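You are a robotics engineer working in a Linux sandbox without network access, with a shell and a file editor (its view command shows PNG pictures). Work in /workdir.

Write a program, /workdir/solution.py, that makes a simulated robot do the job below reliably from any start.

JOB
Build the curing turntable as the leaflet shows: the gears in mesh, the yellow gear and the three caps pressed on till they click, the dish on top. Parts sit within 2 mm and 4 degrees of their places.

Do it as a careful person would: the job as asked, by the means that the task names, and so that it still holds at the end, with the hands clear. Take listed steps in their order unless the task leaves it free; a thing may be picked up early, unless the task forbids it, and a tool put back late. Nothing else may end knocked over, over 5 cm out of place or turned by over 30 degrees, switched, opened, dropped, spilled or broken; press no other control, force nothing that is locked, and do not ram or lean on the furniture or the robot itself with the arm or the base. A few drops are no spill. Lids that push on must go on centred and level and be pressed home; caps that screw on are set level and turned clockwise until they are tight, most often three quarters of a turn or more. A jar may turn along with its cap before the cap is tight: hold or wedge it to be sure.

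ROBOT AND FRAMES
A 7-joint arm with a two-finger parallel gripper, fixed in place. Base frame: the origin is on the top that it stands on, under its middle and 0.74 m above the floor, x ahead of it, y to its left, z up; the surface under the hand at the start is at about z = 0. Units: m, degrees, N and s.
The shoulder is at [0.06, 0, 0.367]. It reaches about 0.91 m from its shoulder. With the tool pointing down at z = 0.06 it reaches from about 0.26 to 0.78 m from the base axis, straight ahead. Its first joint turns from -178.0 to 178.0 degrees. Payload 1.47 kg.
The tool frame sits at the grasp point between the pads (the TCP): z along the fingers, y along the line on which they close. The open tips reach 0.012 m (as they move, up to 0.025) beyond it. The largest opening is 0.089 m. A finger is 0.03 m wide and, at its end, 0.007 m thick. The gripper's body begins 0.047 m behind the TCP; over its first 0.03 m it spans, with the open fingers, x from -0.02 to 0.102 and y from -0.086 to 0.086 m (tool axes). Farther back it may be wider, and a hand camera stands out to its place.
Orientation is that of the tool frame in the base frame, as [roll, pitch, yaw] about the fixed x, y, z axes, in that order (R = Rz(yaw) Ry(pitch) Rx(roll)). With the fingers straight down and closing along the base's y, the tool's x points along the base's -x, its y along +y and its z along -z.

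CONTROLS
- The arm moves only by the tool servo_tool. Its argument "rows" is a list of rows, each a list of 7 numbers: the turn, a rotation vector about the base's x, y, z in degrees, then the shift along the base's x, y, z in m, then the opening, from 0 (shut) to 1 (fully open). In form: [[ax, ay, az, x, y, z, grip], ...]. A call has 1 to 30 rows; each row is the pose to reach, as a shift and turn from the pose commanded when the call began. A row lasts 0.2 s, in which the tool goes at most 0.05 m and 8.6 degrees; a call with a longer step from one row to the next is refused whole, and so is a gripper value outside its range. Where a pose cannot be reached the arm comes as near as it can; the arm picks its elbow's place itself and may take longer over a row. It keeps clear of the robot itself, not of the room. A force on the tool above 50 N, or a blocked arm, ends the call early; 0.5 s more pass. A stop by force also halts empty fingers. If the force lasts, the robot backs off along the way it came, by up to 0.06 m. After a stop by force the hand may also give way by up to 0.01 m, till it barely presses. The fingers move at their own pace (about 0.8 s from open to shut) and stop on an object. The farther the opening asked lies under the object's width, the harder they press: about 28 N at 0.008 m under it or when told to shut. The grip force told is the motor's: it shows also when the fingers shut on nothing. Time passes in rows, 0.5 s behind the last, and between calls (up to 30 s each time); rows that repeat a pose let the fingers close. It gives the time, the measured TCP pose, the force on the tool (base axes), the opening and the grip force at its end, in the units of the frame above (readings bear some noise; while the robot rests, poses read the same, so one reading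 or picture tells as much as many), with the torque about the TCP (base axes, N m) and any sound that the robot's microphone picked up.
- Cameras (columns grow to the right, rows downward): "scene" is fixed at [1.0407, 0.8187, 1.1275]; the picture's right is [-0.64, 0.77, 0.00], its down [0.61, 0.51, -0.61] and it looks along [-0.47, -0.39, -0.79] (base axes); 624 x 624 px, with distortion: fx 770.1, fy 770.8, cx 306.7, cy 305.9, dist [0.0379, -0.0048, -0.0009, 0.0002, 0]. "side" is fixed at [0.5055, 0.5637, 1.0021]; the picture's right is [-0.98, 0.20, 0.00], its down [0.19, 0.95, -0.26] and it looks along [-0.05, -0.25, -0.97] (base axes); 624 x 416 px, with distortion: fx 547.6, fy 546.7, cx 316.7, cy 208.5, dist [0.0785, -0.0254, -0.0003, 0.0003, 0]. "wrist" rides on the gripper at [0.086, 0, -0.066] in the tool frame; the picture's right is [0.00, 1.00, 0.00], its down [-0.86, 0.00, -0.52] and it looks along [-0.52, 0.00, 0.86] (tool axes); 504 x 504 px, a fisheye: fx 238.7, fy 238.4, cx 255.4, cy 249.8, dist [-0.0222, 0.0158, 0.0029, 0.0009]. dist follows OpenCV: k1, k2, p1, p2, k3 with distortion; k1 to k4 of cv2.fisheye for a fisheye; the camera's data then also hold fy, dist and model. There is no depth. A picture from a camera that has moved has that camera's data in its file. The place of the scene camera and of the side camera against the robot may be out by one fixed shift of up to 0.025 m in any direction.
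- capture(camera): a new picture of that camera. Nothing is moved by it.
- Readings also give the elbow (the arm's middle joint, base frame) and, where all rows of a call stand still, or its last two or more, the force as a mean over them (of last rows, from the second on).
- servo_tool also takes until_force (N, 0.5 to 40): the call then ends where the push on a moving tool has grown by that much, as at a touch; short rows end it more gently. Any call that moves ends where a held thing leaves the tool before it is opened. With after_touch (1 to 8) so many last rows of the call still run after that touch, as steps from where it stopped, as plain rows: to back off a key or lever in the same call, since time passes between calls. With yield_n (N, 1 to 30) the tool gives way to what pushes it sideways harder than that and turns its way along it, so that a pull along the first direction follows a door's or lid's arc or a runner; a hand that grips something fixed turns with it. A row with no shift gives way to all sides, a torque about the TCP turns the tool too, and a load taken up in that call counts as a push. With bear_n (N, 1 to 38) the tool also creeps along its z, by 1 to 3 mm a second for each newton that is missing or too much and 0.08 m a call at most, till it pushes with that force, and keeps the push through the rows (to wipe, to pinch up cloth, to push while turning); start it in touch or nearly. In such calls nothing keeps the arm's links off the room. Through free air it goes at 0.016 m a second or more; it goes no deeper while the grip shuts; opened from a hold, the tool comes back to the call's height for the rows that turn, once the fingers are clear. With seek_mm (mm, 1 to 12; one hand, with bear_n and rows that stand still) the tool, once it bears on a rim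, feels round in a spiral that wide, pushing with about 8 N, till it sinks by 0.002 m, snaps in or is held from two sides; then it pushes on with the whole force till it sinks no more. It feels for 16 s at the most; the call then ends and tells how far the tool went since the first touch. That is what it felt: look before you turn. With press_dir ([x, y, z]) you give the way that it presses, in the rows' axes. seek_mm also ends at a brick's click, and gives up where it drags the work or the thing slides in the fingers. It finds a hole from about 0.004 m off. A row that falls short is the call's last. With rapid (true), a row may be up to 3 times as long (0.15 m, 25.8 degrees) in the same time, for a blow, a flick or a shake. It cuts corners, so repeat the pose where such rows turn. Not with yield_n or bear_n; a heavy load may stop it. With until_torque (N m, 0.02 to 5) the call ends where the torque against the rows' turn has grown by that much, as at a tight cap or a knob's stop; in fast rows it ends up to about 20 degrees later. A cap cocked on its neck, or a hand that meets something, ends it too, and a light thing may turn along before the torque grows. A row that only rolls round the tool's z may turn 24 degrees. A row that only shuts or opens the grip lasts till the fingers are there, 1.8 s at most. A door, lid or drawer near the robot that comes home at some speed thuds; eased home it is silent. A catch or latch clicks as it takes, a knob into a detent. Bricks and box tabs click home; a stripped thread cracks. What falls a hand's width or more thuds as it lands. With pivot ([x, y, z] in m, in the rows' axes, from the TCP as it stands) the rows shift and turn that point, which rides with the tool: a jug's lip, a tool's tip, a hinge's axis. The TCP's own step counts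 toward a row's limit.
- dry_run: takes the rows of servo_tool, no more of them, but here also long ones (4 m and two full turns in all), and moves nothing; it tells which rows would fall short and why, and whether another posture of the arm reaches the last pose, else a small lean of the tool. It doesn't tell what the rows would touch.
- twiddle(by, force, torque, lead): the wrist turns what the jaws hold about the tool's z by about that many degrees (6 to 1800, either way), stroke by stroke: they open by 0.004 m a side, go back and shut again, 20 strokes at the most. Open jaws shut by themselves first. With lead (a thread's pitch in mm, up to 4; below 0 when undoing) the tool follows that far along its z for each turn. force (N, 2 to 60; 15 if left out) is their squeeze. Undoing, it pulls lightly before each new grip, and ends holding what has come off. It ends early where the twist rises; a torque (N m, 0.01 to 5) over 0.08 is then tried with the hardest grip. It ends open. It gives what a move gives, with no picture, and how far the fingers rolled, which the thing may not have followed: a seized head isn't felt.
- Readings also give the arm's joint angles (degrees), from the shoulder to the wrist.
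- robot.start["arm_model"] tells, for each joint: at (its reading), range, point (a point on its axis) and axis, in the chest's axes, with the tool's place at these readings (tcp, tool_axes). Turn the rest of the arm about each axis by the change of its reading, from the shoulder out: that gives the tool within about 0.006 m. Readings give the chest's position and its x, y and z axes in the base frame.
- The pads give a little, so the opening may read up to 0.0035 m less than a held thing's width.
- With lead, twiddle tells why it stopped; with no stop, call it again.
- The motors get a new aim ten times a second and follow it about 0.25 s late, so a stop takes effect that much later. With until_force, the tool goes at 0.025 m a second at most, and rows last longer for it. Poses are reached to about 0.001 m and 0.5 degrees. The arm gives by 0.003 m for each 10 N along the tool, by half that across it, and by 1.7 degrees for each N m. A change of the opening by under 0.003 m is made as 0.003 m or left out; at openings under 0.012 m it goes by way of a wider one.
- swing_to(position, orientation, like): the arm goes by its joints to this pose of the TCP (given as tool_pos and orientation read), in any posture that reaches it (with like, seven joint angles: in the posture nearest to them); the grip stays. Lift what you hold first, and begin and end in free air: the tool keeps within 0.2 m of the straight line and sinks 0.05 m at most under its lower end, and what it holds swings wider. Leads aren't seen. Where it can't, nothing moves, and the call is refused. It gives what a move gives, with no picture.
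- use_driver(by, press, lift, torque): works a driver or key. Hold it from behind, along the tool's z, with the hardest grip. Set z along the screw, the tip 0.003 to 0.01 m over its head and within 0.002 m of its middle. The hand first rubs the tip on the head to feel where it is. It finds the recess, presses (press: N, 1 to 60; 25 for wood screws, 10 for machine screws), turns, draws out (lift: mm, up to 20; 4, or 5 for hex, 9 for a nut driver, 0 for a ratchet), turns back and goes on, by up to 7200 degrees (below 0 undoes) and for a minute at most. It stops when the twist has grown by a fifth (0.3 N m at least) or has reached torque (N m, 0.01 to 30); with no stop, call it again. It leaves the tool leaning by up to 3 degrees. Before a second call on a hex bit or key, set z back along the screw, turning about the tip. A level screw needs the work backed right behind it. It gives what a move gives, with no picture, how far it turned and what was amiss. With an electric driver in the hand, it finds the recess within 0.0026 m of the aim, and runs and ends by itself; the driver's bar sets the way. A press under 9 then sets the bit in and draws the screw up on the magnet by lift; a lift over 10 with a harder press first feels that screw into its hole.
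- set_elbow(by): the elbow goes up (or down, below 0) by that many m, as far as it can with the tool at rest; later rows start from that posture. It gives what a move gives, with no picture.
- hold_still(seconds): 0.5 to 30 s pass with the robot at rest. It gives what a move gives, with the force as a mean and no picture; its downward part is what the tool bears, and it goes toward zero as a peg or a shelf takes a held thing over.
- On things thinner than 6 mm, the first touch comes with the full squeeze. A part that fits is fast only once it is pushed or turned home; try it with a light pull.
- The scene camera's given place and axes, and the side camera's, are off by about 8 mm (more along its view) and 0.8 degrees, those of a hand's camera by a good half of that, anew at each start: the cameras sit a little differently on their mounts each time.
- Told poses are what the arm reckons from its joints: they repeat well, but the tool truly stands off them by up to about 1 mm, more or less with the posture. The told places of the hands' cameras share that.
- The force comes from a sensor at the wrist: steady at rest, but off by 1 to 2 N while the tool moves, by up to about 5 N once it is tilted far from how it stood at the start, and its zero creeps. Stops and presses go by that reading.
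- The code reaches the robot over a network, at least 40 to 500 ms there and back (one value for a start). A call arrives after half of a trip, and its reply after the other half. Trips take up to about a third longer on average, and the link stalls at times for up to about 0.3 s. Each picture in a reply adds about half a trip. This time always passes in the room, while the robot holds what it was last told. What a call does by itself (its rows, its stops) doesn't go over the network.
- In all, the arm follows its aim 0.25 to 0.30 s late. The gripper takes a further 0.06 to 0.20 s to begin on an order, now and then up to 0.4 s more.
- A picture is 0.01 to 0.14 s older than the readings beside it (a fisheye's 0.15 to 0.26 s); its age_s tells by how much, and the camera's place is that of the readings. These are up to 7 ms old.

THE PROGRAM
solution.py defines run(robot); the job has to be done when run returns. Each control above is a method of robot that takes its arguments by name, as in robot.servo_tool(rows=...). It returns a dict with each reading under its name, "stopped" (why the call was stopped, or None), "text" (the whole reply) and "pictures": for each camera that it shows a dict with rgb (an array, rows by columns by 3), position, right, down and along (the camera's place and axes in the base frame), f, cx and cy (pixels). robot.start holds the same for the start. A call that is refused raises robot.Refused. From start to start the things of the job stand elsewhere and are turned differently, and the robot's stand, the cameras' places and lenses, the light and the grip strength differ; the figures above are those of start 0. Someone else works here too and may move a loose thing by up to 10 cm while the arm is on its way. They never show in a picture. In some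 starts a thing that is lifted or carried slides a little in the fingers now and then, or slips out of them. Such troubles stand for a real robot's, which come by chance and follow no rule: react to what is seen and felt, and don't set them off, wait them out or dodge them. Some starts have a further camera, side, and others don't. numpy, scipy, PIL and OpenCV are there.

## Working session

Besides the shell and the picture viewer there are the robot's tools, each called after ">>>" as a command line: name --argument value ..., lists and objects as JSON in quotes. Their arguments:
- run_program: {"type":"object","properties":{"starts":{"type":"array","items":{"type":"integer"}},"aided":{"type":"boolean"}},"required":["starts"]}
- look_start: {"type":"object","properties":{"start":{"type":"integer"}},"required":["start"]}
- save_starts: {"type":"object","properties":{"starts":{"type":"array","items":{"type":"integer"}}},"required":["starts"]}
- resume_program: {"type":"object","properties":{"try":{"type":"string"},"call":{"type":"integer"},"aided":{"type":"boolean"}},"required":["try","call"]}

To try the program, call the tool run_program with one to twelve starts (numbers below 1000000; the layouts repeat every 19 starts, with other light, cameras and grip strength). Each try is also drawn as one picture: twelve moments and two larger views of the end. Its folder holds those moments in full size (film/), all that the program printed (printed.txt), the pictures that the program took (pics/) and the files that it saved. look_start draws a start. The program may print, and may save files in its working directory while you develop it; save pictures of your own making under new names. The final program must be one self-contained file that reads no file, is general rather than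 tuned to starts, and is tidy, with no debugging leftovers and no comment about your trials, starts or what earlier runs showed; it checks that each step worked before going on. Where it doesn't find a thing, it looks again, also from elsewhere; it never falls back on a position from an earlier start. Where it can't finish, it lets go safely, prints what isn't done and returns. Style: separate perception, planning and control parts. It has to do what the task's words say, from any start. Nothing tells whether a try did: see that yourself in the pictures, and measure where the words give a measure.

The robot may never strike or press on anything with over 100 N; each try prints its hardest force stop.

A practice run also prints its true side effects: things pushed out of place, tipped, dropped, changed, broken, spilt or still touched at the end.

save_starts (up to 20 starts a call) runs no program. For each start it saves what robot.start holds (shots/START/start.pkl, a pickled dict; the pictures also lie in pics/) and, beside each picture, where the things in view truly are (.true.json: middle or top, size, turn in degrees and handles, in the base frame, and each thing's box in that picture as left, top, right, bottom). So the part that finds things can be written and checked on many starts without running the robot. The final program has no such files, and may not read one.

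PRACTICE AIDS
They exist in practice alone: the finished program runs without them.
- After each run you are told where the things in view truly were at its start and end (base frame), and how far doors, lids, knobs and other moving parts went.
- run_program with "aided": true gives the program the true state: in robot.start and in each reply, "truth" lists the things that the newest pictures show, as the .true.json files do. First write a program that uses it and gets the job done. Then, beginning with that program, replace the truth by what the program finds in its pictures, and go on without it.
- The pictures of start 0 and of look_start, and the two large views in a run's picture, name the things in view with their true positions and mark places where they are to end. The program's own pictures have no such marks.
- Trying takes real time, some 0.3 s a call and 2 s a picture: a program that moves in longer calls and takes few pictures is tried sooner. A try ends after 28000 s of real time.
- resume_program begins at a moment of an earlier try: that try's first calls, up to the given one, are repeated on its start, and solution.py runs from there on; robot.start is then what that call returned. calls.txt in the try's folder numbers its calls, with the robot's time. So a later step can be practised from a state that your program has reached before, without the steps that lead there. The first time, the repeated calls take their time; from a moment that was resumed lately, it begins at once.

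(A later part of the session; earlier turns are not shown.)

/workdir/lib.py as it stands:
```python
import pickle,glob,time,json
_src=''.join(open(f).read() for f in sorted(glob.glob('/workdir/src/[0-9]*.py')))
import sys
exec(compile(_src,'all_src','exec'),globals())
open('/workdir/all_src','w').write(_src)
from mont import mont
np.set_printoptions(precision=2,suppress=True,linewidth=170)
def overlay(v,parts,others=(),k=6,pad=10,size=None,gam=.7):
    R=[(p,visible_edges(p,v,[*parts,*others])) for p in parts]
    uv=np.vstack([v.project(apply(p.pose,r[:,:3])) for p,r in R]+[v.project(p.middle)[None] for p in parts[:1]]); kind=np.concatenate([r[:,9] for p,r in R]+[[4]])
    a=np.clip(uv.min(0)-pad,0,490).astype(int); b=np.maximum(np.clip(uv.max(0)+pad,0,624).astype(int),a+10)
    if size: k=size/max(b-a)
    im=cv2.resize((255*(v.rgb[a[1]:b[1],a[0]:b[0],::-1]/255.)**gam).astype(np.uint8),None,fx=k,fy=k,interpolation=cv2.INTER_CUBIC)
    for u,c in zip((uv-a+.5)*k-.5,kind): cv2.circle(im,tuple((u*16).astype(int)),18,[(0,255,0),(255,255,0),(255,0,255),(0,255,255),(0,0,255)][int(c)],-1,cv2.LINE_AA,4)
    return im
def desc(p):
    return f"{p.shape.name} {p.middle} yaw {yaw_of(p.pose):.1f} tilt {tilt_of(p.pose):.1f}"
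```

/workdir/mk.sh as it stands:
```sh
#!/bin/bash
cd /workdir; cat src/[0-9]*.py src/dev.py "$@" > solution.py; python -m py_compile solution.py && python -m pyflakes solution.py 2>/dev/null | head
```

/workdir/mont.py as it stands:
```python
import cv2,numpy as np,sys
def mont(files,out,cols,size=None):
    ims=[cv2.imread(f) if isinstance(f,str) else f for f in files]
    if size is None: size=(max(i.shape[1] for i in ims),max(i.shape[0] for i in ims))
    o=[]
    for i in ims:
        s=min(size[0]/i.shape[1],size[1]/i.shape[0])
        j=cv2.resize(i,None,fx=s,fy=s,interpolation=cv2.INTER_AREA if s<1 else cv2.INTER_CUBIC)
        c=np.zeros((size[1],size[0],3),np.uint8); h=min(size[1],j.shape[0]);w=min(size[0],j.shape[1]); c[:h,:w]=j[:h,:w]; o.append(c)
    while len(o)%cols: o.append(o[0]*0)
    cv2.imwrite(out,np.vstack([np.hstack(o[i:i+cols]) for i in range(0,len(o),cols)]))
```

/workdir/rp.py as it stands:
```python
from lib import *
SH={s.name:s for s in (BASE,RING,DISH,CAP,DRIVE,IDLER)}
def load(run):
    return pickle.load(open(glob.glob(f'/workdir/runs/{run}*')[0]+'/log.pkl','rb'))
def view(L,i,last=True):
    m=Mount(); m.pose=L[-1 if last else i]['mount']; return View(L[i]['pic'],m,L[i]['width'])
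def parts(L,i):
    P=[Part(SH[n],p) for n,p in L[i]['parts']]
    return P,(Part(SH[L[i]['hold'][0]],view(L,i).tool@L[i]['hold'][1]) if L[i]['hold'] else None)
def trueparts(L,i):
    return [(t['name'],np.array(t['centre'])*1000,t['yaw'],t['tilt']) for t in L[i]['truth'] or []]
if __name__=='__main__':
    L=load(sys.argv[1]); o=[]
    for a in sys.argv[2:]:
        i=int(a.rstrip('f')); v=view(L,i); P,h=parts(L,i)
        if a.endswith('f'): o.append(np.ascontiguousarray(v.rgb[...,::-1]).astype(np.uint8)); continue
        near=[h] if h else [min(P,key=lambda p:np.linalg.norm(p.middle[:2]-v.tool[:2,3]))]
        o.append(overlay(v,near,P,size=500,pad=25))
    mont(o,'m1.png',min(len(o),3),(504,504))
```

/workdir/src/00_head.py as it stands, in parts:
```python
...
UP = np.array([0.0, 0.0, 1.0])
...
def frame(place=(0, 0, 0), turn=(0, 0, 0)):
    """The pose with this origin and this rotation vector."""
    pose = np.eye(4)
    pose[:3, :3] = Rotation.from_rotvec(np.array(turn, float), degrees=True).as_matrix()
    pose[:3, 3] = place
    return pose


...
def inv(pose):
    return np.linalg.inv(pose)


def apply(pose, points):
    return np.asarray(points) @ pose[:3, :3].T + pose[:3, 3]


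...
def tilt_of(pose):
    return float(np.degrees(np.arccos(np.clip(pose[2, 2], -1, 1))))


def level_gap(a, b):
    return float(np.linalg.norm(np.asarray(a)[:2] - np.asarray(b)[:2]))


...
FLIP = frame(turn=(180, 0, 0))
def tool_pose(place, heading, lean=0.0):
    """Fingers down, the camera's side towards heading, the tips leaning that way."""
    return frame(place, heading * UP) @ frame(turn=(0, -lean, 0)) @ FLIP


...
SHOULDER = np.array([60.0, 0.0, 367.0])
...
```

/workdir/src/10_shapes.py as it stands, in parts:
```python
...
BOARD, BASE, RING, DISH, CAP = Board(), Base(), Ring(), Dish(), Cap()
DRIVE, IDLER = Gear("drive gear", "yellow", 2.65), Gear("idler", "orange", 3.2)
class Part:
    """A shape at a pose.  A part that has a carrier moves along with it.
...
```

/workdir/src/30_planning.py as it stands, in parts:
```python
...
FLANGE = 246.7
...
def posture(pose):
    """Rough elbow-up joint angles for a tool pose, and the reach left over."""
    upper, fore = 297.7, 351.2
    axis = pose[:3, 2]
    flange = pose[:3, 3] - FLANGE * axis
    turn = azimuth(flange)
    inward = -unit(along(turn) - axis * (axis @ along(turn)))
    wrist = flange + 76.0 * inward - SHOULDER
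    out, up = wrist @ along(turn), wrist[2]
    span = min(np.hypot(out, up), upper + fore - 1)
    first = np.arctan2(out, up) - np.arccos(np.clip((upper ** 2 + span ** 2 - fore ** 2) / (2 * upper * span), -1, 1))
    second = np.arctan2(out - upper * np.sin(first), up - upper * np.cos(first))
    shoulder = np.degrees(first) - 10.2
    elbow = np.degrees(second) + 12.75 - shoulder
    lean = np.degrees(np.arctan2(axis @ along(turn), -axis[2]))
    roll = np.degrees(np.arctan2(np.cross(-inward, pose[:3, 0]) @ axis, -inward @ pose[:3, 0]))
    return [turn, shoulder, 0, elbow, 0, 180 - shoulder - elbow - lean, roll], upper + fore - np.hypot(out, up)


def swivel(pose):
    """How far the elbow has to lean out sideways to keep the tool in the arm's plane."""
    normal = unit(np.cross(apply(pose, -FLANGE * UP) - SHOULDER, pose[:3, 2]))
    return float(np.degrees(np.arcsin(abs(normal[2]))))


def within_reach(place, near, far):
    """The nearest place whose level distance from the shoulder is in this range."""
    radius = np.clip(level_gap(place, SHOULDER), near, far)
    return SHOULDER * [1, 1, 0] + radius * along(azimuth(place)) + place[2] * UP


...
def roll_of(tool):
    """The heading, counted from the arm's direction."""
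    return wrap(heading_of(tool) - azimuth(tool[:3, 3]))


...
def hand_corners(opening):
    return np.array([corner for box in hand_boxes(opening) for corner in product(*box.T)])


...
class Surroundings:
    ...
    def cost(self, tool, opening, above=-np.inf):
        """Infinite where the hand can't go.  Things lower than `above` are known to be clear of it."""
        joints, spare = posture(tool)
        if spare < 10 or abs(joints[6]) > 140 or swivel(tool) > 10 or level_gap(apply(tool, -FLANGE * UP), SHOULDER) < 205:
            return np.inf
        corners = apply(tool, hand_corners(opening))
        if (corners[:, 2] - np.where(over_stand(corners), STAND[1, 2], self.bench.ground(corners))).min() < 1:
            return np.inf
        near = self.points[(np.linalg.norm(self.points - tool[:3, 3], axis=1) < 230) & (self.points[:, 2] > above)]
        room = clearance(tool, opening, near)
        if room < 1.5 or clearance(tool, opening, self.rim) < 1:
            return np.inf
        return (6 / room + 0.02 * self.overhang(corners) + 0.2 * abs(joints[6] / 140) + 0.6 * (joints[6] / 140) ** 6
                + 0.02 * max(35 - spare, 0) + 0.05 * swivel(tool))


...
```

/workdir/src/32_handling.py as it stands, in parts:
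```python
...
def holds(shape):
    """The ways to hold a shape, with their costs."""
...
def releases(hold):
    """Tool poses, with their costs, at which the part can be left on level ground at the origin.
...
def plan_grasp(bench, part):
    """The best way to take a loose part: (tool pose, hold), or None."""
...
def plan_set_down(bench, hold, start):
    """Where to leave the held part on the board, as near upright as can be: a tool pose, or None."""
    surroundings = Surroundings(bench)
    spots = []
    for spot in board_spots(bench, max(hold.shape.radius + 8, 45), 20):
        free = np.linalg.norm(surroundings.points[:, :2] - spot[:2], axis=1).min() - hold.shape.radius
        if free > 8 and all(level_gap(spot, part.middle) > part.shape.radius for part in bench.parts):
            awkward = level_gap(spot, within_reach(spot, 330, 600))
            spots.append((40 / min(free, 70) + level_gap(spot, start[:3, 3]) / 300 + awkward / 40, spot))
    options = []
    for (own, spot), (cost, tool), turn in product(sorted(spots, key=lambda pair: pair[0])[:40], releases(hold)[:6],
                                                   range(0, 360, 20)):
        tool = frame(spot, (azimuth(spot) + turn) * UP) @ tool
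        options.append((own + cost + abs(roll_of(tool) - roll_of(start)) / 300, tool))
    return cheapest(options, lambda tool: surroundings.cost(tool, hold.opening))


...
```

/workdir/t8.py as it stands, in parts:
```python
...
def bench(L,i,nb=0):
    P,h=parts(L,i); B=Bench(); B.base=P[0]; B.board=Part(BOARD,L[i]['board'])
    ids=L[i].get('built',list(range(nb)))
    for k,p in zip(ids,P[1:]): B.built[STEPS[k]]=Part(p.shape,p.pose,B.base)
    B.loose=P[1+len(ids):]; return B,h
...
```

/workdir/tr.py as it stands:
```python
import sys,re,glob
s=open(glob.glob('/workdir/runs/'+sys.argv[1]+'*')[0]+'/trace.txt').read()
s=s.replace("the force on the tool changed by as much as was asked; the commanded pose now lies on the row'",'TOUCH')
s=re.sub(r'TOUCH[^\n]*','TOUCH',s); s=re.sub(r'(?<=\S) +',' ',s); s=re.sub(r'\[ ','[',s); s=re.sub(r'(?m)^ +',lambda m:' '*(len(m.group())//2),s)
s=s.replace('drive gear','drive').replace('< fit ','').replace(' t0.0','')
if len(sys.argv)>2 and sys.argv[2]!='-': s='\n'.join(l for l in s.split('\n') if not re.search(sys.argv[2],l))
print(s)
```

```bash
cd /workdir; for r in 013_start0 013_start4 013_start3 013_start9; do echo $r; python tr.py $r - | grep -E 'lower|heard|confirm|> install|plan_set_down' | sed -E 's/#[0-9]+ [0-9.]+ (\[[^]]*\]) F (\[[^]]*\]).*heard/\2 heard/; s/< confirm \(.*\)//' | tr -s ' \n' ' ' ; echo; done
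```

```text
013_start0
> install drive@0 < lower 0.77 < confirm True [-6.3 -5.2 30.2] heard: snap < lower 0.26 > install idler@1 < lower 0.54 < confirm True > install idler@2 < lower 0.30 < confirm True > install idler@3 < lower -0.52 < confirm True > install cap@1 < lower 0.69 < confirm True [-4.7 -2.1 17.7] heard: snap < lower 0.15 > install cap@2 < lower 0.88 < confirm True [-3.9 -2.3 13.1] heard: snap < lower 0.13 > install cap@3 < plan_set_down [531.5 338.9 38.5] h36 l21 < lower -0.35 < lower 0.72 < confirm True [-5.2 -3.7 24.1] heard: snap < lower 0.04 > install ring@0 < lower 0.08 < confirm True > install dish@0 < lower 0.12 < confirm True < confirm True 
013_start4
> install drive@0 < lower 0.71 < confirm True [-5. -4.7 23.4] heard: snap < lower -0.30 > install idler@1 < lower 0.31 < confirm True > install idler@2 < lower -0.49 < confirm True > install idler@3 < lower -0.45 < confirm True > install cap@1 < lower 0.85 < confirm True [-4. -4.6 21.2] heard: snap < lower -0.59 > install cap@2 < lower 1.19 < confirm True [-5.2 -3.4 21.6] heard: snap < lower -0.47 > install cap@3 < lower 1.56 < confirm True [-4.6 -5.1 25.6] heard: snap < lower -0.47 > install ring@0 < lower -1.63 < confirm True > install dish@0 < lower 0.65 < confirm True < confirm True 
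013_start3
> install drive@0 < lower 0.85 < confirm True [-3.1 7.5 32.6] heard: snap < lower -0.11 > install idler@1 < plan_set_down [337.3 -163.2 49.9] h-92 l1 < lower 1.57 < lower -0.44 < confirm True > install idler@2 < lower -0.51 < confirm True > install idler@3 < lower -0.49 < confirm True > install cap@1 < plan_set_down [329.3 -309.6 37.1] h-49 l53 < lower -0.39 < lower 0.83 < confirm True [-2.9 6.7 23.4] heard: snap < lower -0.29 > install cap@2 < lower 1.05 < confirm True [-2.4 8.8 31.1] heard: snap < lower -0.50 > install cap@3 < lower 1.12 < confirm True [-3.1 5.5 20.8] heard: snap < lower -0.08 > install ring@0 < lower -0.46 < confirm True > install dish@0 < lower -0.01 < confirm True < confirm True 
013_start9
> install drive@0 < lower 1.84 < confirm True [-7.3 -0.3 27. ] heard: snap < lower -0.61 > install idler@1 < lower -0.27 < confirm True > install idler@2 < lower -0.64 < confirm True > install idler@3 < lower -0.62 < confirm True > install cap@1 < lower -0.01 < confirm True [-6.5 0.9 23.8] heard: snap < lower -0.63 > install cap@2 < lower 1.06 < confirm True [-6.5 0.6 22.5] heard: snap < lower -0.66 > install cap@3 < lower 1.64 < confirm True [-7.6 0. 30.7] heard: snap < lower -0.76 > install ring@0 < lower -0.80 < confirm True > install dish@0 < lower 0.12 < confirm True < confirm True 
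```

```bash
cd /workdir; python tr.py 013_start3 - | sed -n '160,176p;240,290p' | cut -c1-200; python tr.py 013_start9 - | head -8|cut -c1-200; head -12 runs/013_start9/calls.txt | cut -c1-250; python - <<'E'
import pickle
s=pickle.load(open('/workdir/shots/9/start.pkl','rb')); print(s['tool_pos'],s['orientation'],s['joint angles'],s['elbow'])
for j in s['arm_model']['joints'] if 'joints' in s['arm_model'] else s['arm_model']: print(j)
E
```

```text
   > inspect idler[306.4 -254.6 9. ] y0.0
     < best_fit (0.81, idler[305.1 -256.1 17. ] y18.1 t0.8)
     (v27, v28) idler[305.1 -256. 17. ] y18.1 0.84
    < examine 1.07
   < plan_grasp ([305.1 -256. 44. ] h3 l0, hold[0. 0. 35.99] ax[-0. -0. -1.] )
   #143 263.9 [304.9 -256.8 68.8] F [0.5 0.5 -0.1] T [-0.08, 0.07, 0.01] w27.5
   (v29) idler[304.8 -255.9 17. ] y17.9 0.75
   #145 267.2 [304.9 -255.9 44.3] F [0.4 0.4 -0.1] T [-0.07, 0.06, 0.01] w27.5
   #146 269.0 [304.9 -255.9 44.2] F [0.4 0.6 -0.2] T [-0.08, 0.05, 0.01] w15.6
   (v30) idler[304.5 -255.9 17. ] y18.0 0.69
 > insert idler@2
  > hover idler@2
   < plan_fitting [230.7 -429.6 97.2] h-143 l0
   > carry [230.7 -429.6 97.2] h-143 l0
    #148 277.3 [274. -306. 106.9] F [0.4 0.3 -0.5] T [-0.05, 0.03, 0.0] w15.6 ELBOW 50 [-12.4, 13.9, -38.9, 147.9, 22.4, 22.9, 57.9]
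    #149 280.9 [230.4 -429.8 135.8] F [0.3 0.5 -0.4] T [-0.07, 0.05, 0.0] w15.6 ELBOW 78 [-25.9, 23.8, -41.7, 129.1, 27.1, 35.5, 55.0]
   > measure_hold 
   #185 353.4 [281.4 -417.3 96. ] F [0.5 0.7 -0.3] T [-0.09, 0.06, 0.0] w15.6
   #186 354.8 [281.4 -417.3 96. ] F [-0.1 1.7 2.1] T [-0.07, 0.08, 0.01] w15.6
   #187 356.2 [281.4 -417.3 96. ] F [-0.6 2.7 4.4] T [-0.04, 0.09, 0.01] w15.6
   #188 357.6 [281.4 -417.3 96. ] F [-0. 1.6 2.2] T [-0.06, 0.08, 0.0] w15.6
   #189 359.0 [281.4 -417.3 96. ] F [0.5 0.6 -0.1] T [-0.09, 0.07, 0.0] w15.6
  < lower -0.49
  > release 
   #190 360.6 [281.4 -417.2 96.9] F [0.3 0.6 -0.4] T [-0.09, 0.04, 0.0] w27.5
   #191 362.2 [281.3 -416.8 121.9] F [0.4 0.5 -0.8] T [-0.08, 0.05, 0.0] w27.5
 > verify idler@3
  #192 363.5 [281.5 -416.9 129.9] F [0.6 0.5 -0.7] T [-0.08, 0.09, 0.0] w59.7
   (v38) base[252.5 -408.8 46.5] y13.5 0.78
  < track_base (v38) base[252.5 -408.8 46.5] y13.5 True
   < best_fit (0.72, idler[281.3 -417.4 70.1] y114.0 t0.4)
  < confirm True
> install cap@1
 > fetch cap
  > take cap[401.4 -477.1 5.5] y0.0
   > inspect cap[401.4 -477.1 5.5] y0.0
     < best_fit (0.49, cap[400.3 -476. 6.3] y2.6)
     < best_fit (0.81, cap[400.1 -475.8 6.7] y93.5 t90.0)
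    < examine 1.20
    < orient False
    < orient True
   < plan_grasp ([410. -475.2 28.9] h4 l5, hold[-13.48 0. 23.44] ax[1. -0. -0.09] NOT READY)
   #205 386.8 [412.3 -475.1 53.4] F [0.5 0.9 -1. ] T [-0.14, 0.08, 0.01] w25.7
   (v42) cap[399.9 -475.6 7.6] y93.8 t90.0 0.76
   #207 390.0 [409.6 -475.5 30. ] F [0.5 1. -0.9] T [-0.15, 0.09, 0.01] w25.7
   #208 391.9 [410.4 -475. 29.8] F [0.5 0.9 -0.9] T [-0.13, 0.09, 0.01] w13.6
   (v43) cap[399.6 -475.3 7.7] y93.9 t90.3 0.74
  > set_down 
   < plan_set_down [329.3 -309.6 37.1] h-49 l53
   > carry [329.3 -309.6 37.1] h-49 l53
    #210 401.8 [329.1 -309.7 56.3] F [-0.6 2.3 0.2] T [-0.18, -0.02, -0.12] w13.6
    #211 403.0 [329.1 -310. 56.1] F [-0.6 2.3 0.2] T [-0.18, -0.02, -0.11] w13.6
    #212 408.2 [329.4 -309.7 36.8] F [-0.5 2.6 1. ] T [-0.16, -0.02, -0.11] w13.6 stopped in row 17: the force on the tool changed by as much as was asked; the commanded pose now lies on the r ELBOW 1
    #213 409.4 [329.4 -309.8 36.8] F [-0.6 2.6 0.7] T [-0.17, -0.02, -0.12] w13.6 ELBOW 188 [-3.8, 77.1, -35.4, 149.6, 3.3, -84.3, 47.8]
    #214 410.8 [329.3 -309.8 36.8] F [-0.8 2.8 3. ] T [-0.2, -0.04, -0.11] w13.6 ELBOW 188 [-3.8, 77.2, -35.3, 149.6, 3.5, -84.5, 47.8]
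    #215 412.2 [329.4 -309.8 36.8] F [-0.4 2.2 0.8] T [-0.17, -0.02, -0.11] w13.6 ELBOW 188 [-3.8, 77.1, -35.4, 149.6, 3.3, -84.3, 47.8]
   < lower -0.39
   > release 
    #216 414.0 [329.4 -309.8 36.8] F [-0.6 2.3 0.4] T [-0.17, -0.02, -0.11] w26.0 ELBOW 188 [-3.8, 77.1, -35.4, 149.6, 3.3, -84.3, 47.8]
    #217 415.6 [316. -294.6 51.8] F [-0.7 2. 0.4] T [-0.15, -0.01, -0.1] w26.0 ELBOW 191 [-2.9, 75.4, -35.2, 154.4, 3.5, -87.3, 47.6]
  < set_down cap[338.2 -319.6 13.5] y0.0
  > take cap[338.2 -319.6 13.5] y0.0
   > inspect cap[338.2 -319.6 13.5] y0.0
    #218 419.3 [316.2 -295.1 145.4] F [0.4 1. -0.4] T [-0.15, 0.06, 0.0] w26.0 ELBOW 151 [0.3, 51.7, -70.9, 117.6, -120.1, -58.7, 126.7]
     < best_fit (0.80, cap[335.6 -317.2 12.3] y-1.6)
     (v44, v45) cap[335.7 -317.4 13.5] y-1.6 0.77
    < examine 1.18
    < orient True
> find_base 
 #1 1.1 [459.6 -62.4 370.2] F [0.1 0.3 -0.2] T [-0.04, 0.0, -0.01] w88.8 ELBOW 214 [-96.5, -51.0, 63.2, 121.1, 44.1, 88.5, 133.4]
 < find_board True
 < spot_base (base[343.2 -8.9 46.5] y12.0)
 < calibrate True
> survey 
 (v7, v8, v9, v10) board[375.4 5.6 4. ] y134.8 0.73
 < candidates (ring[471.4 -142.4 24.5] y0.0)
1 1.1 s servo_tool
2 4.5 s swing_to
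3 5.6 s servo_tool
4 5.7 s capture
5 7.2 s swing_to
6 8.2 s servo_tool
7 8.4 s capture
8 14.1 s swing_to
9 15.2 s servo_tool
10 15.3 s capture
11 17.6 s swing_to
12 18.7 s servo_tool
[0.4584, -0.0619, 0.3393] [180.0, 0.1, -180.0] [-96.6, -52.4, 66.1, 124.9, 46.7, 85.0, 132.3] [0.133, 0.2119, 0.563]
at
range
point
axis
slides
tcp
tool_axes
```

View /workdir/runs/013_start3/film.png

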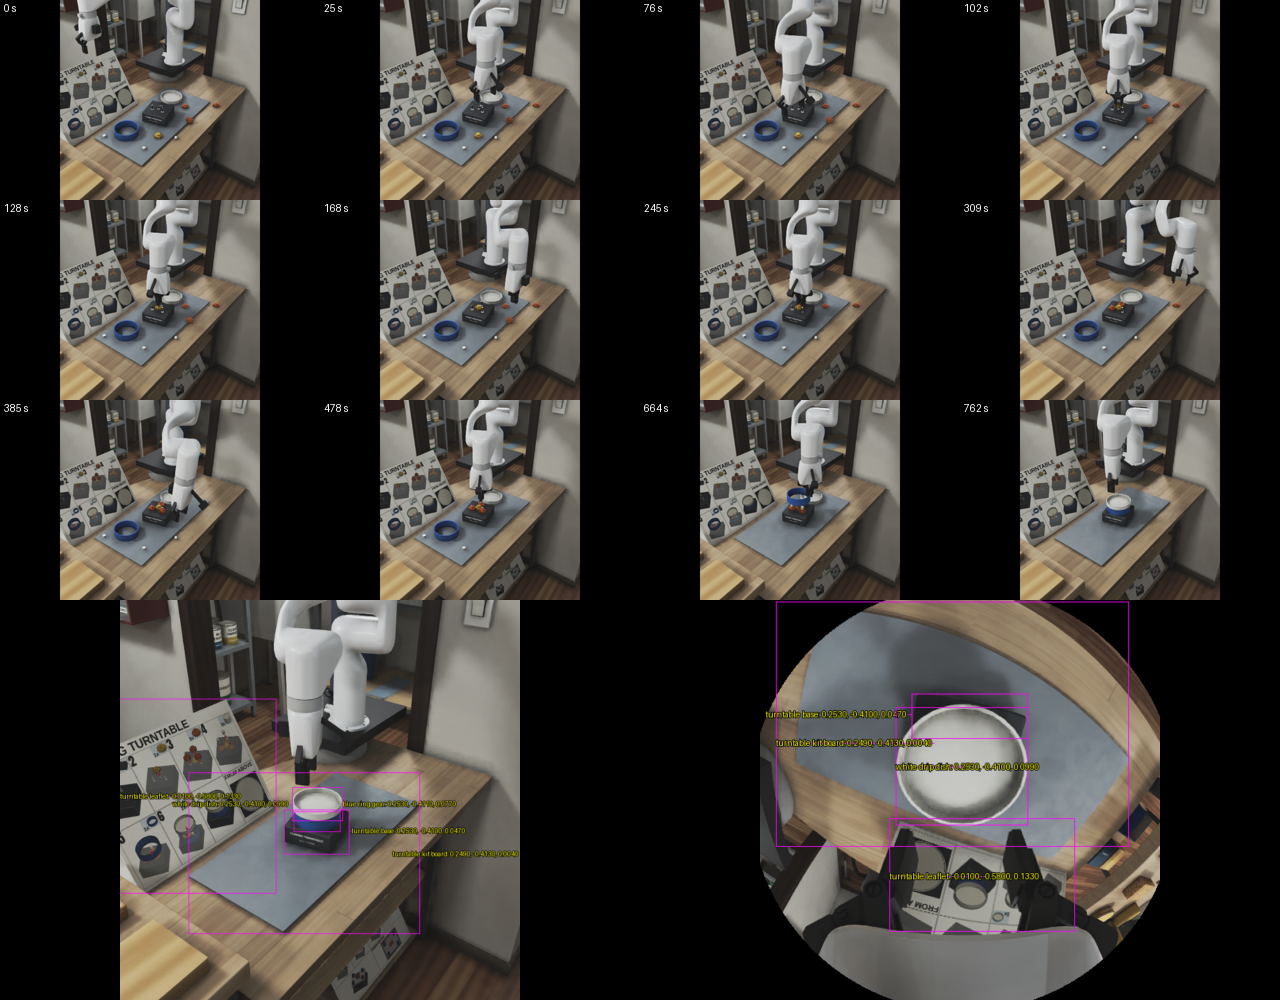

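```bash
cd /workdir; python - <<'E'
from lib import *
s=pickle.load(open('/workdir/shots/9/start.pkl','rb')); print(s['arm_model']['range'])
print(np.round(posture(tool_pose([329.3,-309.6,37.1],-49,53))[0]))
for r in (350,400,450,500,550,600,700):
    print(r,[ (l,*np.round(posture(tool_pose([60+r,0,37.],0,l))[0])[[1,3,5]].astype(int).tolist()) for l in (-55,-30,0,30,55)])
E
grep -h "set_elbow" -r runs/*/calls.txt | head -3; python tr.py 013_start3 - | sed -n '290,300p' | cut -c1-200
```

```text
[[-175.0, 175.0], [-116.0, 118.0], [-175.0, 175.0], [-3.0, 181.0], [-175.0, 175.0], [-95.0, 178.0], [-175.0, 175.0]]
[ -49.   62.    0. -210.    0.  275.    0.]
350 [(-55, 54, 96, 85), (-30, 34, 124, 52), (0, 23, 151, 6), (30, 40, -196, 306), (55, 71, -206, 259)]
400 [(-55, 62, 79, 94), (-30, 40, 112, 58), (0, 27, 142, 11), (30, 38, -204, 315), (55, 65, -210, 270)]
450 [(-55, 73, 57, 105), (-30, 47, 99, 64), (0, 32, 131, 17), (30, 39, 148, -37), (55, 62, -216, 279)]
500 [(-55, 87, 29, 119), (-30, 55, 83, 72), (0, 37, 120, 23), (30, 41, 139, -30), (55, 60, -223, 288)]
550 [(-55, 86, 29, 120), (-30, 66, 62, 82), (0, 43, 108, 29), (30, 44, 129, -23), (55, 60, 129, -64)]
600 [(-55, 86, 29, 121), (-30, 83, 29, 98), (0, 50, 94, 36), (30, 48, 118, -16), (55, 62, 119, -56)]
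700 [(-55, 85, 28, 122), (-30, 82, 29, 99), (0, 72, 51, 57), (30, 59, 93, -1), (55, 68, 97, -40)]
    < orient True
   < plan_grasp ([335.7 -317.4 35.5] h73 l0, hold[-0. 0. 27.46] ax[0. -0. -1.] )
   #226 436.8 [335.8 -317. 60.6] F [0.4 0.8 -0.6] T [-0.12, 0.06, 0.0] w26.0
   (v46) cap[335.7 -317.3 13.5] y-1.6 0.68
   #228 440.0 [335.7 -317.7 35.8] F [0.2 0.6 -0.6] T [-0.1, 0.04, 0.0] w26.0
   #229 441.9 [335.6 -317.6 35.7] F [0.3 0.7 -0.6] T [-0.11, 0.05, 0.0] w13.9
   (v47) cap[335.8 -317.8 13.5] y-1.6 0.74
 > insert cap@1
  > hover cap@1
   < plan_fitting [245.6 -379.7 106.7] h3 l0
   > carry [245.6 -379.7 106.7] h3 l0
```

```bash
cd /workdir; python - <<'E'
p='src/30_planning.py'; s=open(p).read()
s=s.replace("elbow = np.degrees(second) + 12.75 - shoulder","elbow = np.degrees(second) % 360 + 12.75 - shoulder")
s=s.replace("""        if spare < 10 or abs(joints[6]) > 140 or swivel(tool) > 10 or level_gap(apply(tool, -FLANGE * UP), SHOULDER) < 205:
            return np.inf
""","""        if (spare < 10 or joints[5] < -72 or abs(joints[6]) > 140 or swivel(tool) > 10
                or level_gap(apply(tool, -FLANGE * UP), SHOULDER) < 205):
            return np.inf
""")
s=s.replace("+ 0.02 * max(35 - spare, 0) + 0.05 * swivel(tool))","+ 0.02 * max(35 - spare, 0) + 0.02 * max(-55 - joints[5], 0) + 0.05 * swivel(tool))")
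open(p,'w').write(s)
p='src/32_handling.py'; s=open(p).read()
s=s.replace("awkward = level_gap(spot, within_reach(spot, 330, 600))","awkward = level_gap(spot, within_reach(spot, 330, 600))")
s=s.replace("product(sorted(spots, key=lambda pair: pair[0])[:40], releases(hold)[:6],\n                                                   range(0, 360, 20)):","product(spots, releases(hold)[:6], range(0, 360, 20)):")
open(p,'w').write(s)
E
./mk.sh; cat > t11.py <<'E'
from t8 import *
for r in sys.argv[1:]:
    L=load(r); B,_=bench(L,11); cap=B.loose.pop(); c=cap.middle
    for name,sh,pose in (('lying cap',CAP,frame(c+[0,0,1.5],(90,0,0))@frame(-5.5*UP)),('inv cap',CAP,frame(c,(180,0,0))@frame(-5.5*UP)),('inv idler',IDLER,frame(c+[0,0,3.5],(180,0,0))@frame(-9*UP)),('inv idler41',IDLER,frame(c+[0,0,6],(139,0,0))@frame(-9*UP))):
        p=Part(sh,pose); B.loose.append(p); t0=time.time(); g=plan_grasp(B,p); t1=time.time(); B.loose.remove(p)
        if not g: print(name,'NONE',t1-t0); continue
        tool,hold=g; goal=plan_set_down(B,hold,tool); t2=time.time()
        print(name,tool[:3,3],round(roll_of(tool)),round(180-tilt_of(tool)),hold.pose[:3,3],'->',goal is not None and (goal[:3,3],round(roll_of(goal)),round(180-tilt_of(goal)),'part tilt',round(tilt_of(goal@hold.pose)),np.round(posture(goal)[0])[5]),np.diff([t0,t1,t2]))
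E
python t11.py 013_start3 013_start9 013_start4
```

```text
lying cap [ 148.88 -673.09   36.96] -8 0 [-16.5    0.    21.96] -> (array([ 161.9 , -516.31,   36.35]), 0, 2, 'part tilt', 92, np.float64(30.0)) [5.36 6.64]
inv cap [ 155.93 -655.04   35.68] 127 5 [-8.48  0.   17.48] -> (array([ 168.02, -504.6 ,   37.05]), 79, 1, 'part tilt', 176, np.float64(25.0)) [31.42  9.71]
inv idler [ 148.88 -662.09   41.42] 112 0 [ 0.    0.   15.42] -> (array([ 157.88, -484.97,   42.17]), 100, 4, 'part tilt', 176, np.float64(24.0)) [36.95  5.36]
inv idler41 [ 148.88 -659.11   42.93] -8 1 [-3.21  0.   16.58] -> (array([ 332.  , -567.76,   38.31]), 0, 48, 'part tilt', 92, np.float64(-41.0)) [6.94 2.99]
lying cap [550.44 -59.41  37.18] -83 5 [-13.48   0.    23.44] -> (array([591.52, -95.52,  36.5 ]), 0, 53, 'part tilt', 32, np.float64(-63.0)) [13.65  1.7 ]
inv cap [557.49 -56.49  35.68] -39 5 [-8.48  0.   17.48] -> (array([567.47, -60.45,  37.05]), -39, 1, 'part tilt', 176, np.float64(26.0)) [60.25  5.76]
inv idler [559.28 -54.55  38.68] -24 30 [-2.5  -0.   16.08] -> (array([560.85, -53.55,  43.83]), -40, 2, 'part tilt', 152, np.float64(27.0)) [77.73  4.45]
inv idler41 [553.16 -49.83  42.53] -77 11 [-3.83  0.   17.2 ] -> (array([501.93, -10.47,  40.49]), 0, 38, 'part tilt', 92, np.float64(-53.0)) [10.38  1.7 ]
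lying cap [415.15 322.22  37.61] -132 10 [-16.5    0.    22.96] -> (array([490.83, 345.45,  38.  ]), 0, 58, 'part tilt', 32, np.float64(-68.0)) [14.04  2.29]
inv cap [420.79 335.8   35.68] -28 5 [-8.48 -0.   17.48] -> (array([448.28, 316.48,  37.07]), -20, 1, 'part tilt', 176, np.float64(25.0)) [59.39  4.87]
inv idler [420.   338.32  38.68] -13 30 [-2.5   0.   16.08] -> (array([438.18, 311.88,  43.84]), 0, 2, 'part tilt', 148, np.float64(19.0)) [77.95  3.  ]
inv idler41 [408.45 332.83  42.53] 39 11 [ 3.83  0.   17.2 ] -> (array([455.98, 319.21,  40.49]), -19, 38, 'part tilt', 92, np.float64(85.0)) [11.48  2.61]
```

```bash
cd /workdir; cat > t12.py <<'E'
from t8 import *
for sh in (CAP,IDLER):
    H=holds(sh); print(sh.name,len(H))
    for cost,h in H:
        if h.opening-h.width<10: continue
        lean=tilt_of(FLIP@h.pose)
        if lean<110: continue
        part=frame(sh.height*UP)@FLIP; tool=part@inv(h.pose)
        if apply(tool,hand_corners(h.opening))[:,2].min()<1: continue
        R=releases(replace(h,inverted=True))
        if R and R[0][0]<8: print(round(cost,1),h.width,'grasp lean',round(np.degrees(np.arctan2(tool[:3,2]@tool[:3,0]*0-tool[2,0]*-1,-tool[2,2]))),h.pose[:3,3],[(round(c,1),round(np.degrees(np.arctan2(t[2,0],-t[2,2]))),round(tilt_of(t@h.pose))) for c,t in R[:3]])
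E
python t12.py
```

```text
cap 3024
4.1 14.0 grasp lean 0 [-11.     0.    16.46] [(np.float64(4.0), 64, 116), (np.float64(8.0), 0, 180), (np.float64(8.0), 4, 176)]
4.5 14.0 grasp lean 0 [-11.     0.    14.96] [(np.float64(4.0), 64, 116), (np.float64(8.0), 0, 180), (np.float64(8.0), 4, 176)]
4.4 14.0 grasp lean 0 [-11.     0.    17.46] [(np.float64(4.0), 64, 116), (np.float64(8.0), 0, 180), (np.float64(8.0), 4, 176)]
4.1 14.0 grasp lean -5 [-8.48  0.   17.48] [(np.float64(3.6), 59, 116), (np.float64(8.0), -1, 176), (np.float64(8.0), 3, 172)]
4.4 14.0 grasp lean -5 [-11.48   0.    17.48] [(np.float64(3.6), 59, 116), (np.float64(3.8), 63, 112), (np.float64(8.0), -1, 176)]
idler 1674
6.0 34.0 grasp lean -30 [-2.5   0.   16.08] [(np.float64(3.5), 58, 92), (np.float64(3.7), 62, 88), (np.float64(3.9), 66, 84)]
6.5 34.0 grasp lean -30 [-2.5   0.   14.58] [(np.float64(3.5), 58, 92), (np.float64(3.7), 62, 88), (np.float64(3.9), 66, 84)]
6.3 34.0 grasp lean -30 [-2.5   0.   17.08] [(np.float64(3.5), 58, 92), (np.float64(3.7), 62, 88), (np.float64(3.9), 66, 84)]
6.7 34.0 grasp lean -30 [-6.5   0.   17.08] [(np.float64(3.5), 58, 92), (np.float64(3.7), 62, 88), (np.float64(3.9), 66, 84)]
6.4 34.0 grasp lean 70 [ 0.7  0.  18.7] [(np.float64(1.6), -22, 88), (np.float64(1.6), -26, 84), (np.float64(1.6), -18, 92)]
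6.8 34.0 grasp lean 70 [ 0.7  0.  17.2] [(np.float64(1.6), -22, 88), (np.float64(1.6), -26, 84), (np.float64(1.6), -18, 92)]
6.7 34.0 grasp lean 70 [ 0.7  0.  19.7] [(np.float64(1.6), -22, 88), (np.float64(1.6), -26, 84), (np.float64(1.6), -18, 92)]
6.8 34.0 grasp lean 70 [-3.3  0.  18.7] [(np.float64(1.6), -22, 88), (np.float64(1.6), -26, 84), (np.float64(1.6), -18, 92)]
7.2 34.0 grasp lean 70 [-3.3  0.  17.2] [(np.float64(1.6), -22, 88), (np.float64(1.6), -26, 84), (np.float64(1.6), -18, 92)]
7.1 34.0 grasp lean 70 [-3.3  0.  19.7] [(np.float64(1.6), -22, 88), (np.float64(1.6), -26, 84), (np.float64(1.6), -18, 92)]
7.1 34.0 grasp lean 70 [-6.3  0.  18.7] [(np.float64(1.6), -22, 88), (np.float64(1.6), -26, 84), (np.float64(1.6), -18, 92)]
7.5 34.0 grasp lean 70 [-6.3  0.  17.2] [(np.float64(1.6), -22, 88), (np.float64(1.6), -26, 84), (np.float64(1.6), -18, 92)]
7.4 34.0 grasp lean 70 [-6.3  0.  19.7] [(np.float64(1.6), -22, 88), (np.float64(1.6), -26, 84), (np.float64(1.6), -18, 92)]
6.4 34.0 grasp lean 60 [ 0.33  0.   17.92] [(np.float64(1.9), -28, 92), (np.float64(2.0), -32, 88), (np.float64(2.0), -36, 84)]
6.8 34.0 grasp lean 60 [ 0.33  0.   16.42] [(np.float64(1.9), -28, 92), (np.float64(2.0), -32, 88), (np.float64(2.0), -36, 84)]
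6.7 34.0 grasp lean 60 [ 0.33  0.   18.92] [(np.float64(1.9), -28, 92), (np.float64(2.0), -32, 88), (np.float64(2.0), -36, 84)]
6.8 34.0 grasp lean 60 [-3.67  0.   17.92] [(np.float64(1.9), -28, 92), (np.float64(2.0), -32, 88), (np.float64(8.0), 0, 120)]
7.2 34.0 grasp lean 60 [-3.67  0.   16.42] [(np.float64(1.9), -28, 92), (np.float64(8.0), 0, 120), (np.float64(8.0), 4, 124)]
7.1 34.0 grasp lean 60 [-3.67  0.   18.92] [(np.float64(1.9), -28, 92), (np.float64(2.0), -32, 88), (np.float64(2.0), -36, 84)]
7.1 34.0 grasp lean 60 [-6.67  0.   17.92] [(np.float64(1.9), -28, 92), (np.float64(8.0), 0, 120), (np.float64(8.0), 4, 124)]
7.4 34.0 grasp lean 60 [-6.67  0.   18.92] [(np.float64(1.9), -28, 92), (np.float64(2.0), -32, 88), (np.float64(8.0), 0, 120)]
6.4 34.0 grasp lean 50 [-0.17  0.   17.2 ] [(np.float64(2.3), -38, 92), (np.float64(8.0), 2, 132), (np.float64(8.0), -2, 128)]
6.8 34.0 grasp lean 50 [-0.17  0.   15.7 ] [(np.float64(2.3), -38, 92), (np.float64(8.0), 2, 132), (np.float64(8.0), -2, 128)]
6.7 34.0 grasp lean 50 [-0.17  0.   18.2 ] [(np.float64(2.3), -38, 92), (np.float64(8.0), 2, 132), (np.float64(8.0), -2, 128)]
```

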